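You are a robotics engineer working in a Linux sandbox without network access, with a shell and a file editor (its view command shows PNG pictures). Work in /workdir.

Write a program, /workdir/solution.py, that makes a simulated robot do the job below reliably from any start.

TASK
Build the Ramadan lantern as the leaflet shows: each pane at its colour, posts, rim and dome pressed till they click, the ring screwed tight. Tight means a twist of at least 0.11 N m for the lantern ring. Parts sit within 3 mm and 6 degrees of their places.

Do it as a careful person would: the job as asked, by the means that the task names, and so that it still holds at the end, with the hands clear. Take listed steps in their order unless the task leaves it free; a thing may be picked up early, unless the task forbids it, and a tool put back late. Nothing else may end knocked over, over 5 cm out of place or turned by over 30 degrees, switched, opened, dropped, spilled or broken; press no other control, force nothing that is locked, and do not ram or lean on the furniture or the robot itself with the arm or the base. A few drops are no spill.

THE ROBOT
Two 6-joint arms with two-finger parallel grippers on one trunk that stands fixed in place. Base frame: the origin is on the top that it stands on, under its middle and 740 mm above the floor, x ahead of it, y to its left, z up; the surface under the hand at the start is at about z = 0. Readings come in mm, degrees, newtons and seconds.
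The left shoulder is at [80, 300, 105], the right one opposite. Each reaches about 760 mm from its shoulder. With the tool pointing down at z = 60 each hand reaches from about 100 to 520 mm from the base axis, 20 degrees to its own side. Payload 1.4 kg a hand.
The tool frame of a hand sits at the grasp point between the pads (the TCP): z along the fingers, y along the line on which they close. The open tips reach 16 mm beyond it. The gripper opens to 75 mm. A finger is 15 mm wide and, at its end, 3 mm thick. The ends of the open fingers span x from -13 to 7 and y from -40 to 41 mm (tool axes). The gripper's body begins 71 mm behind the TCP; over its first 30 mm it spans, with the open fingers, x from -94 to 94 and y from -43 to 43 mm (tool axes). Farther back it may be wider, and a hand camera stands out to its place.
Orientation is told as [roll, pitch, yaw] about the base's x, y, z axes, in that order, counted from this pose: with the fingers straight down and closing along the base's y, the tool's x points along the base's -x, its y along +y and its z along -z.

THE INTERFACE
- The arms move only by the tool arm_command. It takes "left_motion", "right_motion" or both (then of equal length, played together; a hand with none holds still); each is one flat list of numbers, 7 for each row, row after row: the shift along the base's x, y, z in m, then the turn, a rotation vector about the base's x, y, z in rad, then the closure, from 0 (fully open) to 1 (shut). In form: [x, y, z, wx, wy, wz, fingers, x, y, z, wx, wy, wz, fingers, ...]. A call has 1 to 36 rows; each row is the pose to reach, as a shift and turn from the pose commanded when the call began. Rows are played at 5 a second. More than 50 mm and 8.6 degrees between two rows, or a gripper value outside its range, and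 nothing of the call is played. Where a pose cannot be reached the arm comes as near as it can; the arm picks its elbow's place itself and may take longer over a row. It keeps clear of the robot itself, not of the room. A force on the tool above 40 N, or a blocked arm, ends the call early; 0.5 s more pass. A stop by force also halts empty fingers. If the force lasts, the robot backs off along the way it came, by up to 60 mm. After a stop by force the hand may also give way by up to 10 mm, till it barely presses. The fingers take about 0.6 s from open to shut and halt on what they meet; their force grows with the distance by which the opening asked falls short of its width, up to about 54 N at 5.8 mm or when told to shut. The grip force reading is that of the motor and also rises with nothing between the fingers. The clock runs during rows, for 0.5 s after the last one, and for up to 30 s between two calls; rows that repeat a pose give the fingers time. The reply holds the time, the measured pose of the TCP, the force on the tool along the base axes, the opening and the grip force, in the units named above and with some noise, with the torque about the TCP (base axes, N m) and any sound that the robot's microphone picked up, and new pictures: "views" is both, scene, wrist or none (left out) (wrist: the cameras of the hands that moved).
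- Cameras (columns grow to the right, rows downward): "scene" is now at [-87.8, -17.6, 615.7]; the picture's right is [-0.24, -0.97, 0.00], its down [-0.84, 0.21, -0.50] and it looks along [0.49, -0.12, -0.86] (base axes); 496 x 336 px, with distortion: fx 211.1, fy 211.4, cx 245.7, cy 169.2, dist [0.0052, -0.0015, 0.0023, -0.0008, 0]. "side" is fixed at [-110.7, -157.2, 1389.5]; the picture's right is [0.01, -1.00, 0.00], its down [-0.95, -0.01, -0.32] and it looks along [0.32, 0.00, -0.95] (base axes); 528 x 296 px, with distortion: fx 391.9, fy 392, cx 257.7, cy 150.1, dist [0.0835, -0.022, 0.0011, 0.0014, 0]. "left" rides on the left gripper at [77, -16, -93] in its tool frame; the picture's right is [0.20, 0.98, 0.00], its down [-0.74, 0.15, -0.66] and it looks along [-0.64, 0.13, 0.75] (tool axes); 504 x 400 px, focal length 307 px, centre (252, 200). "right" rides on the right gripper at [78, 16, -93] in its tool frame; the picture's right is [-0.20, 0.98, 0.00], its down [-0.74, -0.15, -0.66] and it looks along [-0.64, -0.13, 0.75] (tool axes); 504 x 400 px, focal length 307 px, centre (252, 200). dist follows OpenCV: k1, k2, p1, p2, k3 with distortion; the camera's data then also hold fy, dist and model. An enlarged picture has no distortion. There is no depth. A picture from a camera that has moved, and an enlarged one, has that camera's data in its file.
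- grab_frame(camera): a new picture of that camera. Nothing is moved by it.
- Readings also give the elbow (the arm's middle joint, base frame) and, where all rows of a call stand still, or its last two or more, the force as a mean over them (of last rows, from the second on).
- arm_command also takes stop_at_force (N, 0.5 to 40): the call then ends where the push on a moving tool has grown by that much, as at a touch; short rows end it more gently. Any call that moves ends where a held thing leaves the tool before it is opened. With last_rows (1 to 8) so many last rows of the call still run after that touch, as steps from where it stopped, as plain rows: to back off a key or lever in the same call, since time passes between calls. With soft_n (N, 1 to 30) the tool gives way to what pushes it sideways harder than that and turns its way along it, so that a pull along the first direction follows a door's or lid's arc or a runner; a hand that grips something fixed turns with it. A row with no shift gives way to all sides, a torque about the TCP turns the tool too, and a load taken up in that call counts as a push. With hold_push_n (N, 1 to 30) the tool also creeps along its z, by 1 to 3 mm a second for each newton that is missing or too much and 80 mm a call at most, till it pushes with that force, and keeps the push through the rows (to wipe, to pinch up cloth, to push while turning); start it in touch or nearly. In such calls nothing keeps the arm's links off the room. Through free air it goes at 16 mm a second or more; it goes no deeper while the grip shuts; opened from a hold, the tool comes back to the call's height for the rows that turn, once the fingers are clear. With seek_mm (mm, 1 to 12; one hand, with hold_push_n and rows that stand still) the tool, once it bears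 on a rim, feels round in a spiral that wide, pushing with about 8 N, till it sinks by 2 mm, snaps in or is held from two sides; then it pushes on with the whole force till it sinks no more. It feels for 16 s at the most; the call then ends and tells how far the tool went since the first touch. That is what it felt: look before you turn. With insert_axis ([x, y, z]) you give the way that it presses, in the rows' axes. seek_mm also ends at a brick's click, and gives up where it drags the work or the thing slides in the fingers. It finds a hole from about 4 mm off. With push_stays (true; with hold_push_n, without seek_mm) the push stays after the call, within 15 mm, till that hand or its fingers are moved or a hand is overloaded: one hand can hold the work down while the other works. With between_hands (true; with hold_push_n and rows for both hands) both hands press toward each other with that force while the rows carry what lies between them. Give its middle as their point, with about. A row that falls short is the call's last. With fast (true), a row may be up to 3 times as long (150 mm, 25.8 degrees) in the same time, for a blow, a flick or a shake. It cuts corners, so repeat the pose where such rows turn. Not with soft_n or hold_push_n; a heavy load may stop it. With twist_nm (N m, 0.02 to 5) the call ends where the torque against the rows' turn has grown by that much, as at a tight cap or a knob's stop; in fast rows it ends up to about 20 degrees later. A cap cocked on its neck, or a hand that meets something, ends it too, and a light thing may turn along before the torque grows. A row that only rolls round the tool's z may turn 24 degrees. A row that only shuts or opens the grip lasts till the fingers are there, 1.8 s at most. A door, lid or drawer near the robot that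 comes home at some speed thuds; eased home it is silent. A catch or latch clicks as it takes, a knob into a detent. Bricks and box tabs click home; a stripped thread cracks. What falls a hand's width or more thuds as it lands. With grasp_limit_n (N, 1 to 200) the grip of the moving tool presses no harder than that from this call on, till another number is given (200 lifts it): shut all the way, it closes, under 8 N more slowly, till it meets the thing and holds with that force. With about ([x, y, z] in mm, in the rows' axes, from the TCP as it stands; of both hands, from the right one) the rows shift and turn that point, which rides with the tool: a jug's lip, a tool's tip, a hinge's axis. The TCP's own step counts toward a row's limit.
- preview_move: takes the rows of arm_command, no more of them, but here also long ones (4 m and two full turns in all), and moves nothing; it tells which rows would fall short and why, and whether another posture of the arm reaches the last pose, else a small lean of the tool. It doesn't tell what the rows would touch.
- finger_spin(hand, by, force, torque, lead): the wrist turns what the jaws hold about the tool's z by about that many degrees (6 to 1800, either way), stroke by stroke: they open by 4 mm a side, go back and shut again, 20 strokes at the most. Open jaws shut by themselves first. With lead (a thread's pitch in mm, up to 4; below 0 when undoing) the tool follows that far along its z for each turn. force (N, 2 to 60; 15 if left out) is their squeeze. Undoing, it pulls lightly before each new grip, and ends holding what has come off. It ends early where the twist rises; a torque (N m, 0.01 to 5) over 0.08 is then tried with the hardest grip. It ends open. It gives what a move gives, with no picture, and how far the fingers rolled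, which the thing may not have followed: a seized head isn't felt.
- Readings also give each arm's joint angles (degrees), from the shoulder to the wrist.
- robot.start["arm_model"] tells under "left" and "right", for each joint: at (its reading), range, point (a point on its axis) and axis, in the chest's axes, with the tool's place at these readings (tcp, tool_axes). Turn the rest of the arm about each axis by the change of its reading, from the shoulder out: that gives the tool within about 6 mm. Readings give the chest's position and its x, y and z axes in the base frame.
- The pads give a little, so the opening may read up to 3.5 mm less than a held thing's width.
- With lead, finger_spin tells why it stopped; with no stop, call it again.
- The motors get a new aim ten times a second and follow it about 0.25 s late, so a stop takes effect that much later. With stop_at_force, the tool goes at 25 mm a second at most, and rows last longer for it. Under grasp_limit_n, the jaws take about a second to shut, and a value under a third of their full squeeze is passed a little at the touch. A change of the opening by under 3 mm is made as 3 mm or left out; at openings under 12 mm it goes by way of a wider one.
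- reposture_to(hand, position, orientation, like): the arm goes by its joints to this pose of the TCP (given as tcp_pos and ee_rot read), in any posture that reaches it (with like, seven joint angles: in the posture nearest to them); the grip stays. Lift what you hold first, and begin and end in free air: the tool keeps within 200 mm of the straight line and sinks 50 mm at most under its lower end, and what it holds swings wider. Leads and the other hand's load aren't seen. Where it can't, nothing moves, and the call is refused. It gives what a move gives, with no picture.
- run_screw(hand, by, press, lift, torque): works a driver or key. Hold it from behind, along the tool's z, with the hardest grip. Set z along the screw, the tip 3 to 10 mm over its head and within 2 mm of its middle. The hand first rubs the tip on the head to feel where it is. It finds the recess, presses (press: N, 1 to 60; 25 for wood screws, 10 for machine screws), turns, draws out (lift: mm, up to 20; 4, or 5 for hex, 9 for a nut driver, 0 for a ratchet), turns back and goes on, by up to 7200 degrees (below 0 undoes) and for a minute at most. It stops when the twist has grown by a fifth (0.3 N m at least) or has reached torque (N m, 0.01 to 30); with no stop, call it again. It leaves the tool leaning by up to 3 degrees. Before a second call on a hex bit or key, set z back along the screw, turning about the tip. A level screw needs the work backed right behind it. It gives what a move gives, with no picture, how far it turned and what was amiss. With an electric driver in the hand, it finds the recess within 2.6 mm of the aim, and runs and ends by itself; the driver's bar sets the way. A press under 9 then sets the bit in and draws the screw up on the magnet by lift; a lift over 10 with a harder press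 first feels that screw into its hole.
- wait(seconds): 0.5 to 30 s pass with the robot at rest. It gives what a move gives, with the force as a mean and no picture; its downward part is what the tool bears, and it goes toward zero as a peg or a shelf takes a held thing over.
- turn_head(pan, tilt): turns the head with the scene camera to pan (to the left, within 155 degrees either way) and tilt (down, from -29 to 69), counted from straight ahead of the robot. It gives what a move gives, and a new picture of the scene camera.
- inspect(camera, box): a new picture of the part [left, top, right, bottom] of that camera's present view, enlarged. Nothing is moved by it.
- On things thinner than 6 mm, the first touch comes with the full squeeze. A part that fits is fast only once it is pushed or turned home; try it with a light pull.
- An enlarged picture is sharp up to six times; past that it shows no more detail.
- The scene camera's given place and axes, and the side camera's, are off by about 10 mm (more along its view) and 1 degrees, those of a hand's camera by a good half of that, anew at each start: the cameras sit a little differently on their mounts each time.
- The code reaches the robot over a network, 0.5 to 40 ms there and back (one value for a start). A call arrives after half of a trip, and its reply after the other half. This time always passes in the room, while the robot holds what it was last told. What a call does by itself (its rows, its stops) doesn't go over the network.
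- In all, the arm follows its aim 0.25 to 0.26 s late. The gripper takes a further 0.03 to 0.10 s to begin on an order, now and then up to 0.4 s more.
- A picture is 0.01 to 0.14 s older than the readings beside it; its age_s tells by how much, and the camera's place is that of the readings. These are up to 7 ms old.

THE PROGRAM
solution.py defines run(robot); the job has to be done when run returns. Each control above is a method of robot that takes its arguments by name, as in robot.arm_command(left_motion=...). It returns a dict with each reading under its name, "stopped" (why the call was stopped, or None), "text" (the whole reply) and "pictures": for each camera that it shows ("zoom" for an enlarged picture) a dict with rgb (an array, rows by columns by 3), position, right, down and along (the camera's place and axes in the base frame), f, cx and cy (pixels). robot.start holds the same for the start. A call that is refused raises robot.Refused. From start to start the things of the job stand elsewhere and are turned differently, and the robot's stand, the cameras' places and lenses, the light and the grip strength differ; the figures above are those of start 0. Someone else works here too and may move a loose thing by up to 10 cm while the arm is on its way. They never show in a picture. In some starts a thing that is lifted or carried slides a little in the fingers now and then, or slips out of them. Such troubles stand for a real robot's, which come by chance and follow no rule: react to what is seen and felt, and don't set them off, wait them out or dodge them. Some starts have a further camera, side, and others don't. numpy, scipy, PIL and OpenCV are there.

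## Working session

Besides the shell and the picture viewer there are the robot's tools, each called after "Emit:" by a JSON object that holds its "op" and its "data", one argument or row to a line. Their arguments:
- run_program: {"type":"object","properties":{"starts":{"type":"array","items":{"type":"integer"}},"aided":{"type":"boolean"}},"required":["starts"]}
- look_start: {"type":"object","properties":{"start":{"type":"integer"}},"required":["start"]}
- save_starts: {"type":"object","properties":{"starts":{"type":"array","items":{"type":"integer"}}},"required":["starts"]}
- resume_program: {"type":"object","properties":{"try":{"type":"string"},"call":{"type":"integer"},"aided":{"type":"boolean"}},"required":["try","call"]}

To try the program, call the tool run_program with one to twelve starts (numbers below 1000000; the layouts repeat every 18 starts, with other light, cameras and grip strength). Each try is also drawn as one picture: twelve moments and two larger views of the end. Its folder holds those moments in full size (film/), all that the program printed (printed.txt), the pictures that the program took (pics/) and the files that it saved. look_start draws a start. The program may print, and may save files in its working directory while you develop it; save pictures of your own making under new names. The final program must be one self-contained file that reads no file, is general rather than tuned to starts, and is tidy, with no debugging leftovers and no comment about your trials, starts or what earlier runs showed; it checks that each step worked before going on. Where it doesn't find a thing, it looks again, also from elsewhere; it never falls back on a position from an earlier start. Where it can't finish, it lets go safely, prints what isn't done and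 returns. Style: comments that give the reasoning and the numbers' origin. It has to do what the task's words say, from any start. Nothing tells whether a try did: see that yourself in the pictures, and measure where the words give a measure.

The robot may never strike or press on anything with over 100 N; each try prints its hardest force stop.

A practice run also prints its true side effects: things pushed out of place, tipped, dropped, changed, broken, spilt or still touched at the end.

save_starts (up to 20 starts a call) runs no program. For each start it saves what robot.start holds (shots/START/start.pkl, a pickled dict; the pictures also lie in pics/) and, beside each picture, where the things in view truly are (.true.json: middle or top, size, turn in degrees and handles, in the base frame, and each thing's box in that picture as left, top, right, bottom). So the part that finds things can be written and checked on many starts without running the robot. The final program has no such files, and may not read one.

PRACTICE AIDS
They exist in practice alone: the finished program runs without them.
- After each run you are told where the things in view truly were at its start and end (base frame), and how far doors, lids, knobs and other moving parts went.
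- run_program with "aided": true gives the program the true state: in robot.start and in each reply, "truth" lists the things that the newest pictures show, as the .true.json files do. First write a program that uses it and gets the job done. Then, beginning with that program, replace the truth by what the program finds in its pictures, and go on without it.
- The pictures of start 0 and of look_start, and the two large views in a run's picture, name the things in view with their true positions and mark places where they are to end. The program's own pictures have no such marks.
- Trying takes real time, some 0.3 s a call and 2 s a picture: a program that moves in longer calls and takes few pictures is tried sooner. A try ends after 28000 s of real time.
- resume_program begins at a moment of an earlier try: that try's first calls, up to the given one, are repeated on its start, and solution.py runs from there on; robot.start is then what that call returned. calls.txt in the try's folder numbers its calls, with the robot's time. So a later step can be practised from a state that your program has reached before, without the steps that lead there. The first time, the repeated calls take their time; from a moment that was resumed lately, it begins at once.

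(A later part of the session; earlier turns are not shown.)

```bash
cd /workdir && ls && wc -l dev/*.py && cat b.sh
```

```text
__pycache__
b.sh
build.sh
dev
l.sh
pics
runs
shots
solution.py
start0
tmp
   176 dev/arm.py
    67 dev/body.py
   168 dev/cell.py
    65 dev/dbg.py
    32 dev/dv.py
   155 dev/geo.py
    65 dev/kin.py
    55 dev/makers.py
    64 dev/parts.py
   142 dev/room.py
   337 dev/see.py
   212 dev/skills.py
   174 dev/steps.py
    29 dev/t1.py
    40 dev/t10.py
    47 dev/t11.py
    16 dev/t12.py
    20 dev/t13.py
    18 dev/t14.py
    10 dev/t15.py
    15 dev/t16.py
    29 dev/t17.py
    25 dev/t18.py
    30 dev/t19.py
    33 dev/t2.py
    19 dev/t3.py
    44 dev/t4.py
    24 dev/t5.py
    11 dev/t6.py
    26 dev/t7.py
    13 dev/t8.py
    28 dev/t9.py
    24 dev/tcom.py
    52 dev/x0.py
    34 dev/x1.py
  2299 total
#!/bin/sh
cd /workdir; ./build.sh geo.py see.py body.py parts.py room.py arm.py cell.py skills.py steps.py dbg.py tcom.py $1.py
```

```bash
cd /workdir && cat dev/geo.py dev/body.py
```

```text
import functools
import math

import cv2
import numpy as np
from scipy.sparse.csgraph import dijkstra
from scipy.spatial import ConvexHull
from scipy.spatial.distance import cdist
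from scipy.spatial.transform import Rotation as Rot

# ---------------------------------------------------------------- poses (mm, degrees, 4 x 4 matrices)

X, Y, Z = np.eye(3)


def shifted(x=0.0, y=0.0, z=0.0):
    T = np.zeros(np.broadcast(x, y, z).shape + (4, 4)) + np.eye(4)
    T[..., 0, 3], T[..., 1, 3], T[..., 2, 3] = x, y, z
    return T


def about(i, j, degrees):
    a = np.radians(degrees)
    T = np.zeros(np.shape(a) + (4, 4)) + np.eye(4)
    T[..., i, i] = T[..., j, j] = np.cos(a)
    T[..., j, i] = np.sin(a)
    T[..., i, j] = -T[..., j, i]
    return T


def rx(a):
    return about(1, 2, a)


def ry(a):
    return about(2, 0, a)


def rz(a):
    return about(0, 1, a)


def pose(R=None, p=(0, 0, 0)):
    T = shifted(*p)
    if R is not None:
        T[:3, :3] = R[:3, :3]
    return T


def inv(T):
    return pose(T[:3, :3].T, -T[:3, :3].T @ T[:3, 3])


def apply(T, P):
    return np.asarray(P, float) @ T[:3, :3].T + T[:3, 3]


def turn(w):
    return Rot.from_rotvec(w).as_matrix()


def turn_between(A, B):
    """Rotation vector (rad, base axes) that takes the axes of A to those of B."""
    return Rot.from_matrix(B[:3, :3] @ A[:3, :3].T).as_rotvec()


def small(x):
    """The pose of a shift (mm) and a rotation vector (degrees)."""
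    return pose(turn(np.radians(x[3:6])), x[:3])


def sixes(T):
    return np.r_[T[:3, 3], Rot.from_matrix(T[:3, :3]).as_rotvec(degrees=True)]


def norm(v):
    return float(np.linalg.norm(v))


def unit(v):
    return np.asarray(v, float) / max(norm(v), 1e-12)


def wrap(a, period=360.0):
    return (a + period / 2) % period - period / 2


def heading(v):
    return math.degrees(math.atan2(v[1], v[0]))


def angle(a, b):
    return math.degrees(math.acos(np.clip(unit(a) @ unit(b), -1, 1)))


def ramp(x, lo, hi):
    return np.clip((x - lo) / (hi - lo), 0, 1)


# ---------------------------------------------------------------- the arms' kinematics
# Lengths and ranges are those of robot.start["arm_model"]. The angles are counted so that both arms
# share one chain: turn, shoulder, elbow, wrist pitch, wrist lean (0 in mid range) and roll.

SIDE = {'left': 1.0, 'right': -1.0}
LIMITS = np.array([[-148, 148], [-88, 118], [20, 175], [-88, 88], [-88, 88], [-118, 118.0]])
DOWN = ry(180.0)
WRIST = np.array([-44.0, 0.0, -166.3])
UPPER, FORE, FORE_RISE, DROP = 264.0, 245.0, 60.0, 74.0


def links(hand, q):
    """The frames of the six links; the last one is the tool's. q may be a stack of postures."""
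    q = np.asarray(q, float)
    a = shifted(60, 300 * SIDE[hand], 105) @ rz(q[..., 0])
    b = a @ shifted(20) @ ry(q[..., 1])
    c = b @ shifted(z=UPPER) @ ry(q[..., 2])
    d = c @ shifted(-FORE_RISE, 0, FORE) @ ry(q[..., 3])
    e = d @ shifted(z=DROP) @ DOWN @ rx(q[..., 4])
    return a, b, c, d, e, e @ rz(q[..., 5]) @ DOWN @ shifted(*-WRIST)


def fk(hand, q):
    return links(hand, q)[5]


def ik(hand, T):
    """Joint angles for a tool pose or a stack of them; out of reach the elbow comes out beyond its range."""
    w = T[..., :3, 3] + T[..., :3, :3] @ WRIST - [60, 300 * SIDE[hand], 105]
    q1 = np.degrees(np.arctan2(w[..., 1], w[..., 0]))
    M = rz(-q1) @ T @ DOWN
    pitch = np.arctan2(M[..., 0, 2], M[..., 2, 2])
    r = np.hypot(w[..., 0], w[..., 1]) - 20 + DROP * np.sin(pitch)
    h = w[..., 2] + DROP * np.cos(pitch)
    fore = math.hypot(FORE, FORE_RISE)
    bend = np.arccos(np.clip((r * r + h * h - UPPER ** 2 - fore ** 2) / (2 * UPPER * fore), -1, 1))
    q2 = np.arctan2(r, h) - np.arctan2(fore * np.sin(bend), UPPER + fore * np.cos(bend))
    q3 = bend + math.atan2(FORE_RISE, FORE)
    rest = [q2, q3, math.pi + pitch - q2 - q3, np.arcsin(np.clip(-M[..., 1, 2], -1, 1)),
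            np.arctan2(M[..., 1, 0], M[..., 1, 1])]
    return np.stack([q1] + [np.degrees(a) for a in rest], -1)


def margin(q):
    return np.minimum(q - LIMITS[:, 0], LIMITS[:, 1] - q).min(-1)


def jacobian(hand, q):
    """Shift of the TCP (mm) and turn of the tool (rad) for one radian of each joint."""
    frames = links(hand, q)
    tcp = frames[5][:3, 3]
    axes = [frames[0][:3, 2]] + [f[:3, 1] for f in frames[1:4]] + [frames[4][:3, 0], frames[4][:3, 2]]
    points = [f[:3, 3] for f in frames[:5]] + [frames[4][:3, 3]]
    return np.array([np.r_[np.cross(a, tcp - p), a] for a, p in zip(axes, points)]).T


# ---------------------------------------------------------------- the robot's own shape
# Measured in its pictures, in tool axes. A finger is a right-angled plate: its straight edge faces the
# camera at x = 7, its end is 12 mm wide at z = 16, and its far edge slopes away at about 45 degrees.

TIP = 16.0
FULL_OPENING = 75.0
CAMERA = {'left': np.array([77.0, -16.0, -93.0]), 'right': np.array([78.0, 16.0, -93.0])}


@functools.lru_cache(200)
def hand_model(opening):
    end = [(7, 0, TIP), (7, 2.8, TIP), (-4.6, 0, TIP), (-4.6, 2, TIP)]
    pad = [(7, 0, -7.7), (7, 6.85, -7.7), (-20.6, 0, -3), (-20.6, 2, -3)]
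    neck = [(7, 2.4, -30), (7, 14, -30), (-46, 2.4, -30), (-46, 3, -30)]
    root = [(7, 3, -52), (7, 34, -52), (-92, 3, -42), (-92, 20, -52)]
    model = [Piece('dark', [(x, side * (y + opening / 2 + 0.1), z) for x, y, z in points], rough=rough)
             for side in (1, -1) for points, rough in ((end + pad, False), (pad + neck, False), (neck + root, True))]
    return model + [Piece('dark', block((-95, 12), (-43, 43), (-85, -48)), rough=True)]


# The rest of the arm as boxes for the pictures, and as balls (x, y, z, radius) for keeping clear.
LINK_BOXES = [[Piece(None, block(*size), rough=True) for size in sizes] for sizes in (
    [((-60, 65), (-60, 60), (-105, 45))],
    [((-42, 42), (-48, 48), (-40, UPPER + 40))],
    [((-105, 40), (-58, 58), (-45, 90)), ((-100, -20), (-42, 42), (0, FORE + 40))],
    [((-82, 35), (-38, 38), (-30, 112))],
    [],
    [((-76, -12), (-32, 32), (-190, -85))])]
LINK_BALLS = [np.array(balls, float) for balls in (
    [(0, 0, -60, 58), (10, 0, 0, 60)],
    [(0, 0, z, 42) for z in (55, 110, 165, 215)],
    [(0, 0, 0, 58), (-55, 0, 35, 56)] + [(-60, 0, z, 42) for z in (95, 145, 195, 245)],
    [(-45, 0, 30, 36), (-47, 0, 76, 38), (0, 0, 45, 34)])]
TRUNK_BALLS, ARM_BALLS = sum(map(len, LINK_BALLS[:2])), sum(map(len, LINK_BALLS))


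@functools.lru_cache(200)
def hand_balls(hand, opening):
    balls = []
    for z, thick, far in ((14.5, 3, -6), (10, 3.8, -10), (4.5, 4.8, -15), (-2, 6, -21), (-10, 8, -28),
                          (-20, 11, -37), (-31, 15, -52), (-44, 24, -92)):
        r = thick / 2
        balls += [(x, side * (opening / 2 + r), z, r) for x in np.linspace(7 - r, far + r, 5) for side in (1, -1)]
    balls += [(x, y, -68, 17) for x in (-78, -54, -30, -5) for y in (-26, 0, 26)]
    balls += [(x, y, -55, 5) for x in (-90, -66, -42, -18, 7) for y in (-38, 38)]
    balls += [(x, y, -55, 5) for x in (-90, 7) for y in (-19, 0, 19)]
    balls += [(x, side * (opening / 2 + 16), -62, 12) for x in (-80, -42, -5) for side in (1, -1)]
    balls += [(-44, 0, z, 32) for z in (-105, -135, -165)]
    y = CAMERA[hand][1]
    return np.array(balls + [(5, y / 4, -112, 13), (30, y / 2, -110, 13), (55, y, -107, 13), (85, y, -102, 24)])


def arm_blockers(hand, q, opening):
    frames = links(hand, q)
    return list(zip(LINK_BOXES, frames)) + [(hand_model(round(opening)), frames[5])]


def arm_balls(hand, q, opening, load=None):
    """Centres (postures x balls x 3) and radii of the arm, the hand and, last, what it holds."""
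    frames = links(hand, np.atleast_2d(q))
    tool = hand_balls(hand, round(opening))
    sets = LINK_BALLS + [tool if load is None else np.vstack([tool, load])]
    centres = [b[:, :3] @ np.swapaxes(T[:, :3, :3], 1, 2) + T[:, None, :3, 3]
               for b, T in zip(sets, frames[:4] + frames[5:])]
    return np.concatenate(centres, 1), np.concatenate([b[:, 3] for b in sets])
```

```bash
cd /workdir && cat dev/see.py
```

```text
# ---------------------------------------------------------------- shapes

def circle(r, z, n=36, phase=0.0):
    a = np.radians(np.arange(n) * 360.0 / n + phase)
    return np.stack([r * np.cos(a), r * np.sin(a), np.full(n, float(z))], 1)


def lathe(profile, n=36):
    return np.vstack([circle(r, z, n) for r, z in profile])


def block(x, y, z):
    return np.array([[a, b, c] for a in x for b in y for c in z], float)


class Piece:
    """A convex lump of one colour or, given a normal, a flat patch on a lump's surface.

    A rough piece covers what lies behind it, but its outline is not good enough to measure by."""

    def __init__(self, colour, points, normal=None, rough=False):
        self.colour, self.points, self.normal, self.rough = colour, np.asarray(points, float), normal, rough

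    def placed(self, T):
        normal = None if self.normal is None else T[:3, :3] @ self.normal
        return Piece(self.colour, apply(T, self.points), normal, self.rough)

    def faces(self):
        return np.unique(ConvexHull(self.points).equations.round(5), axis=0)

    def hides(self, eye, points, grow):
        """Whether the lump, grown by so many mm, lies between the eye and each of the points."""
        height = self.faces[:, :3] @ eye + self.faces[:, 3] - grow
        rate = (points - eye) @ self.faces[:, :3].T
        t = -height / np.where(rate == 0, 1e-9, rate)
        enter = np.where(rate < 0, t, 0).max(1)
        return enter < np.minimum(np.where(rate >= 0, t, 1).min(1), 1)

    def gap(self, points):
        """How far the points (3 x n) are from the lump at least."""
        return np.maximum((self.faces[:, :3] @ points + self.faces[:, 3:]).max(0), box_gap(points, self.points))


def box_gap(points, cloud):
    beyond = np.maximum(cloud.min(0)[:, None] - points, points - cloud.max(0)[:, None])
    return np.sqrt(np.sum(np.maximum(beyond, 0) ** 2, 0)) + np.minimum(beyond.max(0), 0)


def hidden(eye, points, blockers, grow=1.0):
    """Which of the points this eye cannot see for the blockers, a list of (pieces, pose)."""
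    out = np.zeros(len(points), bool)
    for pieces, T in blockers:
        back = inv(T)
        origin, local = apply(back, eye), apply(back, points)
        for q in pieces:
            if q.normal is None:
                out |= q.hides(origin, local, grow)
    return out


# ---------------------------------------------------------------- pictures

def pale(u, v):
    return ramp(-np.abs(u - 0.08), -0.26, -0.17) * ramp(-np.abs(v - 0.1), -0.36, -0.25)


# How much a pixel looks like each material, from u = ln(R/G), v = ln(G/B) and l = ln(brightness), all
# counted from the table's own grey. Brass has u 0.3 and v 0.9, wood 0.3 and 0.45; wax and the walls
# are only 0.2 warmer (u + v) than the table, and the leaflet's paper 0.12.
MATERIALS = {
    'gold': lambda u, v, l: ramp(v + 0.4 * u, 0.38, 0.78) * ramp(u, -0.35, -0.1) * ramp(v - u, -0.5, -0.1),
    'brass': lambda u, v, l: ramp(v - 0.5 * u, 0.3, 0.55) * ramp(u, -0.35, -0.1),
    'wood': lambda u, v, l: ramp(u + v, 0.25, 0.6) * ramp(u, 0.05, 0.15) * ramp(-np.abs(v - u - 0.15), -0.6, -0.3),
    'red': lambda u, v, l: ramp(u - 0.6 * v, 0.04, 0.55),
    'green': lambda u, v, l: ramp(-u, -0.04, 0.35) * ramp(v, 0.0, 0.2),
    'blue': lambda u, v, l: ramp(-v - 0.4 * u, -0.03, 0.5),
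    'teal': lambda u, v, l: ramp(-u, 0.0, 0.3) * ramp(v, -0.5, -0.3) * ramp(-v, -0.5, -0.3),
    'wax': lambda u, v, l: ramp(u + v, -0.03, 0.2) * pale(u, v) * ramp(l, -1.1, -0.7),
    'white': lambda u, v, l: ramp(l, -0.3, 0.7) * pale(u, v),
    'paper': lambda u, v, l: ramp(u + v + 0.15 * l, 0.0, 0.16) * pale(u, v) * ramp(l, -0.8, -0.4),
    'gap': lambda u, v, l: 1 - MATERIALS['gold'](u, v, l),
    'bore': lambda u, v, l: ramp(-l, 0.3, 2.5),
    'dark': lambda u, v, l: ramp(-l, -0.1, 1.1) * ramp(-np.abs(u) - np.abs(v), -0.8, -0.5),
}
TABLE_SPOTS = block(np.arange(80, 420, 10), np.arange(-400, 400, 10), (0,))


class View:
    """One picture with its camera; T is that camera's pose, and the arms in it are its blockers."""

    def __init__(self, pic, T, blockers=(), grey=(0.04, 0.05, 4.9)):
        self.place(T)
        self.blockers = list(blockers)
        self.f, self.c = float(pic['f']), np.array([pic['cx'], pic['cy']], float)
        self.rgb = cv2.GaussianBlur(np.asarray(pic['rgb'], np.float32), (0, 0), 0.8)
        self.h, self.w = self.rgb.shape[:2]
        logs = np.log(self.rgb + 3.0)
        uvl = np.dstack([logs[..., 0] - logs[..., 1], logs[..., 1] - logs[..., 2], logs.mean(2)])
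        spots = self.project(TABLE_SPOTS)
        spots = spots[self.inside(spots)]
        seen = sample(uvl, spots) if len(spots) else np.zeros((0, 3))
        seen = seen[(np.abs(seen[:, :2] - 0.05).max(1) < 0.17) & (seen[:, 2] > 4.35)]
        self.grey = np.median(seen, 0) if len(seen) > 40 else np.array(grey)
        self.uvl = (uvl - self.grey).astype(np.float16)
        self.maps = {}

    def place(self, T):
        self.T, self.o, self.R = T, T[:3, 3], T[:3, :3]

    def map(self, colour):
        if colour not in self.maps:
            self.maps[colour] = MATERIALS[colour.split()[0]](*np.moveaxis(self.uvl.astype(np.float32), 2, 0)).astype(np.float32)
        return self.maps[colour]

    def project(self, P):
        d = (np.asarray(P, float) - self.o) @ self.R
        return self.c + self.f * d[..., :2] / np.maximum(d[..., 2:], 1.0)

    def depth(self, P):
        return (np.asarray(P, float) - self.o) @ self.R[:, 2]

    def inside(self, uv, border=2):
        return (uv[..., 0] > border) & (uv[..., 0] < self.w - 1 - border) & \
               (uv[..., 1] > border) & (uv[..., 1] < self.h - 1 - border)

    def mask(self, clouds, grow=0):
        """Where the convex hulls of these point clouds lie in the picture."""
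        m = np.zeros((self.h, self.w), np.uint8)
        for P in clouds:
            P = P[self.depth(P) > 5]
            if len(P) > 2:
                hull = cv2.convexHull(np.clip(self.project(P), -2e4, 2e4).astype(np.float32))
                cv2.fillConvexPoly(m, np.round(hull * 8).astype(np.int32), 1, shift=3)
        if grow >= 1:
            k = 2 * int(grow) + 1
            m = cv2.dilate(m, cv2.getStructuringElement(cv2.MORPH_ELLIPSE, (k, k)))
        return m


def sample(image, uv):
    flat = np.asarray(uv, np.float32).reshape(-1, 2)
    grid = np.resize(flat, (len(flat) // 512 + 1, 512, 2))     # remap takes no side over 32767
    out = cv2.remap(image, grid[..., 0], grid[..., 1], cv2.INTER_LINEAR, borderMode=cv2.BORDER_REPLICATE)
    return out.reshape((-1,) + image.shape[2:])[:len(flat)].reshape(np.shape(uv)[:-1] + image.shape[2:])


def outline(view, model, T, blockers=(), spacing=5.0):
    """Points (in the part's frame) on the borders of the model's colours as this view sees them.

    Returns the points, their outward normals in the picture and their colours."""
    eye = apply(inv(T), view.o)
    pieces = [q for q in model if q.normal is None or q.normal @ unit(eye - q.points.mean(0)) > 0.1]
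    world = [apply(T, q.points) for q in pieces]
    # Where the model borders on its own colour, there is no edge to be seen.
    around = list(zip(pieces, world)) + [(q, apply(B, q.points)) for lumps, B in blockers for q in lumps]
    own = {c: view.mask([P for q, P in around if q.colour == c]) for c in {q.colour for q in pieces}}
    patches = view.mask([P for q, P in zip(pieces, world) if q.normal is not None], 3)
    points, normals, colours = [np.zeros((0, 3))], [np.zeros((0, 2))], []
    for q, P in zip(pieces, world):
        depth = view.depth(P)
        if q.rough or depth.min() < 8:
            continue
        uv = view.project(P)
        ring = cv2.convexHull(uv.astype(np.float32), returnPoints=False).ravel()
        nxt = np.roll(ring, -1)
        side = uv[nxt] - uv[ring]
        length = np.maximum(np.linalg.norm(side, axis=1), 1e-9)
        ends = np.cumsum(length)
        step = np.clip(ends[-1] / 24, 2.0, max(spacing, ends[-1] / 2000))
        s = np.arange(step / 2, ends[-1], step)
        k = np.searchsorted(ends, s)
        a = 1 - (ends[k] - s) / length[k]
        i, j = ring[k], nxt[k]
        b = (a * depth[i] / (a * depth[i] + (1 - a) * depth[j]))[:, None]
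        at = uv[i] + a[:, None] * side[k]
        n = np.stack([side[k, 1], -side[k, 0]], 1) / length[k, None]
        n *= np.sign(np.sum(n * (at - uv.mean(0)), 1))[:, None]
        keep = view.inside(at, 5)
        at, n, spots = at[keep], n[keep], ((1 - b) * q.points[i] + b * q.points[j])[keep]
        px, out = np.round(at).astype(int), np.round(at + 2.5 * n).astype(int)
        keep = own[q.colour][out[:, 1], out[:, 0]] == 0
        if q.normal is None:
            keep &= patches[px[:, 1], px[:, 0]] == 0
        points.append(spots[keep])
        normals.append(n[keep])
        colours += [q.colour] * int(keep.sum())
    points = np.vstack(points)
    keep = ~hidden(view.o, apply(T, points[:, :3]), view.blockers + list(blockers))
    keep &= ~hidden(eye, points[:, :3], [(model, np.eye(4))], -0.6)
    return points[keep], np.vstack(normals)[keep], np.array(colours, object)[keep]


def find_edges(view, uv, n, colours, reach):
    """Along each normal, how far off the material really ends (px), and how clearly (0 to 1)."""
    reach = int(math.ceil(reach))
    s = np.arange(-reach - 3, reach + 4)
    along = np.stack([-n[:, 1], n[:, 0]], 1)
    grid = uv[:, None, None] + s[None, :, None, None] * n[:, None, None] \
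        + np.array([-1.5, 0, 1.5])[None, None, :, None] * along[:, None, None]
    m = np.zeros(grid.shape[:2], np.float32)
    for c in set(colours):
        m[colours == c] = sample(view.map(c), grid[colours == c]).mean(2)

    def sides(a):
        return (a[:, :-6] + a[:, 1:-5] + a[:, 2:-4]) / 3, (a[:, 4:-2] + a[:, 5:-1] + a[:, 6:]) / 3

    # A flat face is evenly lit, so its outer edge, or that of a bore in it, is where the shade departs from its own.
    logs = np.log(sample(view.rgb, grid).mean(2) + 3.0)
    face, bore = np.array([c.endswith('face') for c in colours], bool), colours == 'bore'

    def departure(rows, end):
        return ramp(np.linalg.norm(logs[rows] - logs[rows, end].mean(1, keepdims=True), axis=2), 0.08, 0.3)

    m[face] = ramp(m[face, :3].mean(1, keepdims=True), 0, 0.5) * (1 - departure(face, slice(3)))
    m[bore] = departure(bore, slice(-3, None))
    # Before a ground of its own colour, a part shows only by a change of shade; that counts for less.
    inner, outer = sides(m)
    shade = np.linalg.norm(np.subtract(*sides(logs)), axis=2)
    step = np.maximum(inner - outer, 0.3 * np.minimum(inner, outer) * ramp(shade, 0.05, 0.45))
    step[~view.inside(grid[:, 3:-3, 1], 3)] = 0
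    best = np.argmax(step * (1 - 0.4 * (s[3:-3] / reach) ** 2), 1)
    clear = step[np.arange(len(uv)), best]
    off = s[3:-3][best].astype(float)
    # The fine place comes from the plain colours, where blur is symmetric.
    t = np.arange(-4, 4.5, 0.5)
    for _ in range(2):
        rgb = sample(view.rgb, uv[:, None] + (off[:, None] + t)[..., None] * n[:, None])
        a, b = rgb[:, :3].mean(1), rgb[:, -3:].mean(1)
        share = np.einsum('ijk,ik->ij', rgb[:, 3:-3] - b[:, None], a - b) / (np.sum((a - b) ** 2, 1)[:, None] + 1e-3)
        off += np.clip(0.5 * (np.clip(share, 0, 1) - 0.5).sum(1), -1.0, 1.0)
    return off, clear


def best_shift(view, uv, n, colours, radius, blur):
    """The shift of the whole outline (px) at which most of it lies on its material's border."""
    step = max(1.0, blur / 1.5, radius / 30)
    g = np.arange(-radius, radius + step, step)
    shifts = np.stack(np.meshgrid(g, g), -1).reshape(-1, 2)
    score = np.zeros(len(shifts))
    every = max(1, len(uv) // 150)
    uv, n, colours = uv[::every], n[::every], colours[::every]
    for c in set(colours):
        m = cv2.GaussianBlur(view.map(c), (0, 0), blur / 1.5)
        at, d = uv[colours == c][:, None] + shifts, blur * n[colours == c][:, None]
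        score += np.clip(sample(m, at - d) - sample(m, at + d), 0, 1).sum(0)
    score *= 1 - 0.25 * np.sum(shifts ** 2, 1) / radius ** 2
    return shifts[np.argmax(score)]


class Body:
    """A model whose pose T is to be fitted to pictures.

    shift (mm) and tilt (degrees) tell how far the guess may be off, along and about the axes of frame. After the
    fit, count and share tell how many of its outline points lie on true edges, and cov how sure the pose is."""

    def __init__(self, model, guess, shift, tilt, frame=None, blockers=()):
        self.model, self.guess, self.blockers = model, guess, blockers
        self.frame = guess if frame is None else frame
        self.sigma = np.concatenate([np.broadcast_to(shift, 3), np.radians(np.broadcast_to(tilt, 3))])
        self.middle = np.vstack([q.points for q in model]).mean(0)
        self.x, self.count, self.share, self.cov = np.zeros(6), 0, 0.0, None

    @property
    def motion(self):
        return self.frame @ pose(turn(self.x[3:]), self.x[:3]) @ inv(self.frame)

    @property
    def T(self):
        return small(sixes(self.motion @ self.guess))       # this keeps rounding from skewing the axes

    def rates(self, points, directions):
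        """How far each of the six freedoms carries these points along these directions."""
        d = directions @ self.frame[:3, :3]
        return np.c_[d, np.cross(apply(inv(self.frame), points) - self.x[:3], d)]

    def good(self, share=0.5, count=25):
        return self.share >= share and self.count >= count


def adjust(bodies, edges, width):
    """Least squares for the bodies' poses, in which edges much more than width mm off lose their say."""
    sigma = np.concatenate([b.sigma for b in bodies])
    for _ in range(4):
        H, g = np.diag(sigma ** -2.0), -np.concatenate([b.x for b in bodies]) / sigma ** 2
        for view, body, carrier, spots, n, target, weight in edges:
            eye = view.T if carrier is None else carrier.motion @ view.T
            P = apply(body.T, spots)
            d = apply(inv(eye), P)
            r = np.sum((target - view.c - view.f * d[:, :2] / d[:, 2:]) * n, 1)
            k = view.f / d[:, 2]
            dP = k[:, None] * np.c_[n, -np.sum(n * d[:, :2], 1) / d[:, 2]] @ eye[:3, :3].T
            J = np.hstack([b.rates(P, dP) * ((b is body) - (b is carrier)) for b in bodies])
            # Neighbouring points share their errors, so each counts as if it were good to 1.5 px only,
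            # or to 0.4 mm where that is more: the models are no better.
            w = weight / (1 + (r / np.maximum(0.6, width * k)) ** 2) ** 2 / np.maximum(1.5, 0.4 * k) ** 2
            H, g = H + J.T @ (J * w[:, None]), g + J.T @ (w * r)
        cov = np.linalg.inv(H)
        for i, (b, dx) in enumerate(zip(bodies, (cov @ g).reshape(-1, 6))):
            b.x = np.r_[b.x[:3] + dx[:3], Rot.from_matrix(turn(dx[3:]) @ turn(b.x[3:])).as_rotvec()]
            b.cov = cov[6 * i:6 * i + 6, 6 * i:6 * i + 6]


def fit_together(sights, search=0.0, reach=3.0):
    """Move bodies until their outlines lie on the edges in the views.

    Each sight is a view, a body seen in it, and None or another body that carries the view's camera along.
    search (mm) is how far to look for a body as a whole, reach (mm) how far for each edge."""
    bodies = list(dict.fromkeys(body for _, body, _ in sights))
    for part in (None,) * (search > 0) + (1.0, 1.0, 0.6, 0.35, 0.2, 0.0):
        edges, hits = [], {body: [] for body in bodies}
        for view, body, carrier in sights:
            T = body.T if carrier is None else inv(carrier.motion) @ body.T
            spots, n, colours = outline(view, body.model, T, body.blockers)
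            if len(spots) < 6:
                continue
            uv = view.project(apply(T, spots))
            k = view.f / max(view.depth(apply(T, body.middle)), 60.0)
            if part is None:
                move = best_shift(view, uv, n, colours, search * k, max(1.5, 0.6 * reach * k))
                edges.append((view, body, carrier, spots, n, uv + move, 0.2))
            else:
                off, clear = find_edges(view, uv, n, colours, max(3.0, reach * part * k))
                edges.append((view, body, carrier, spots, n, uv + off[:, None] * n, ramp(clear, 0.1, 0.35)))
                hits[body] += list((clear > 0.17) & (np.abs(off) < max(1.2, 0.4 * k)))
        adjust(bodies, edges, 1e3 if part is None else max(0.7 * reach * part, 0.25))
    for body in bodies:
        body.count = int(np.sum(hits[body]))
        body.share = body.count / max(len(hits[body]), 1)


def fit(views, model, guess, shift=10.0, tilt=3.0, search=0.0, frame=None, blockers=(), reach=3.0):
    body = Body(model, guess, shift, tilt, frame, blockers)
    fit_together([(view, body, None) for view in views], search, reach)
    return body
```

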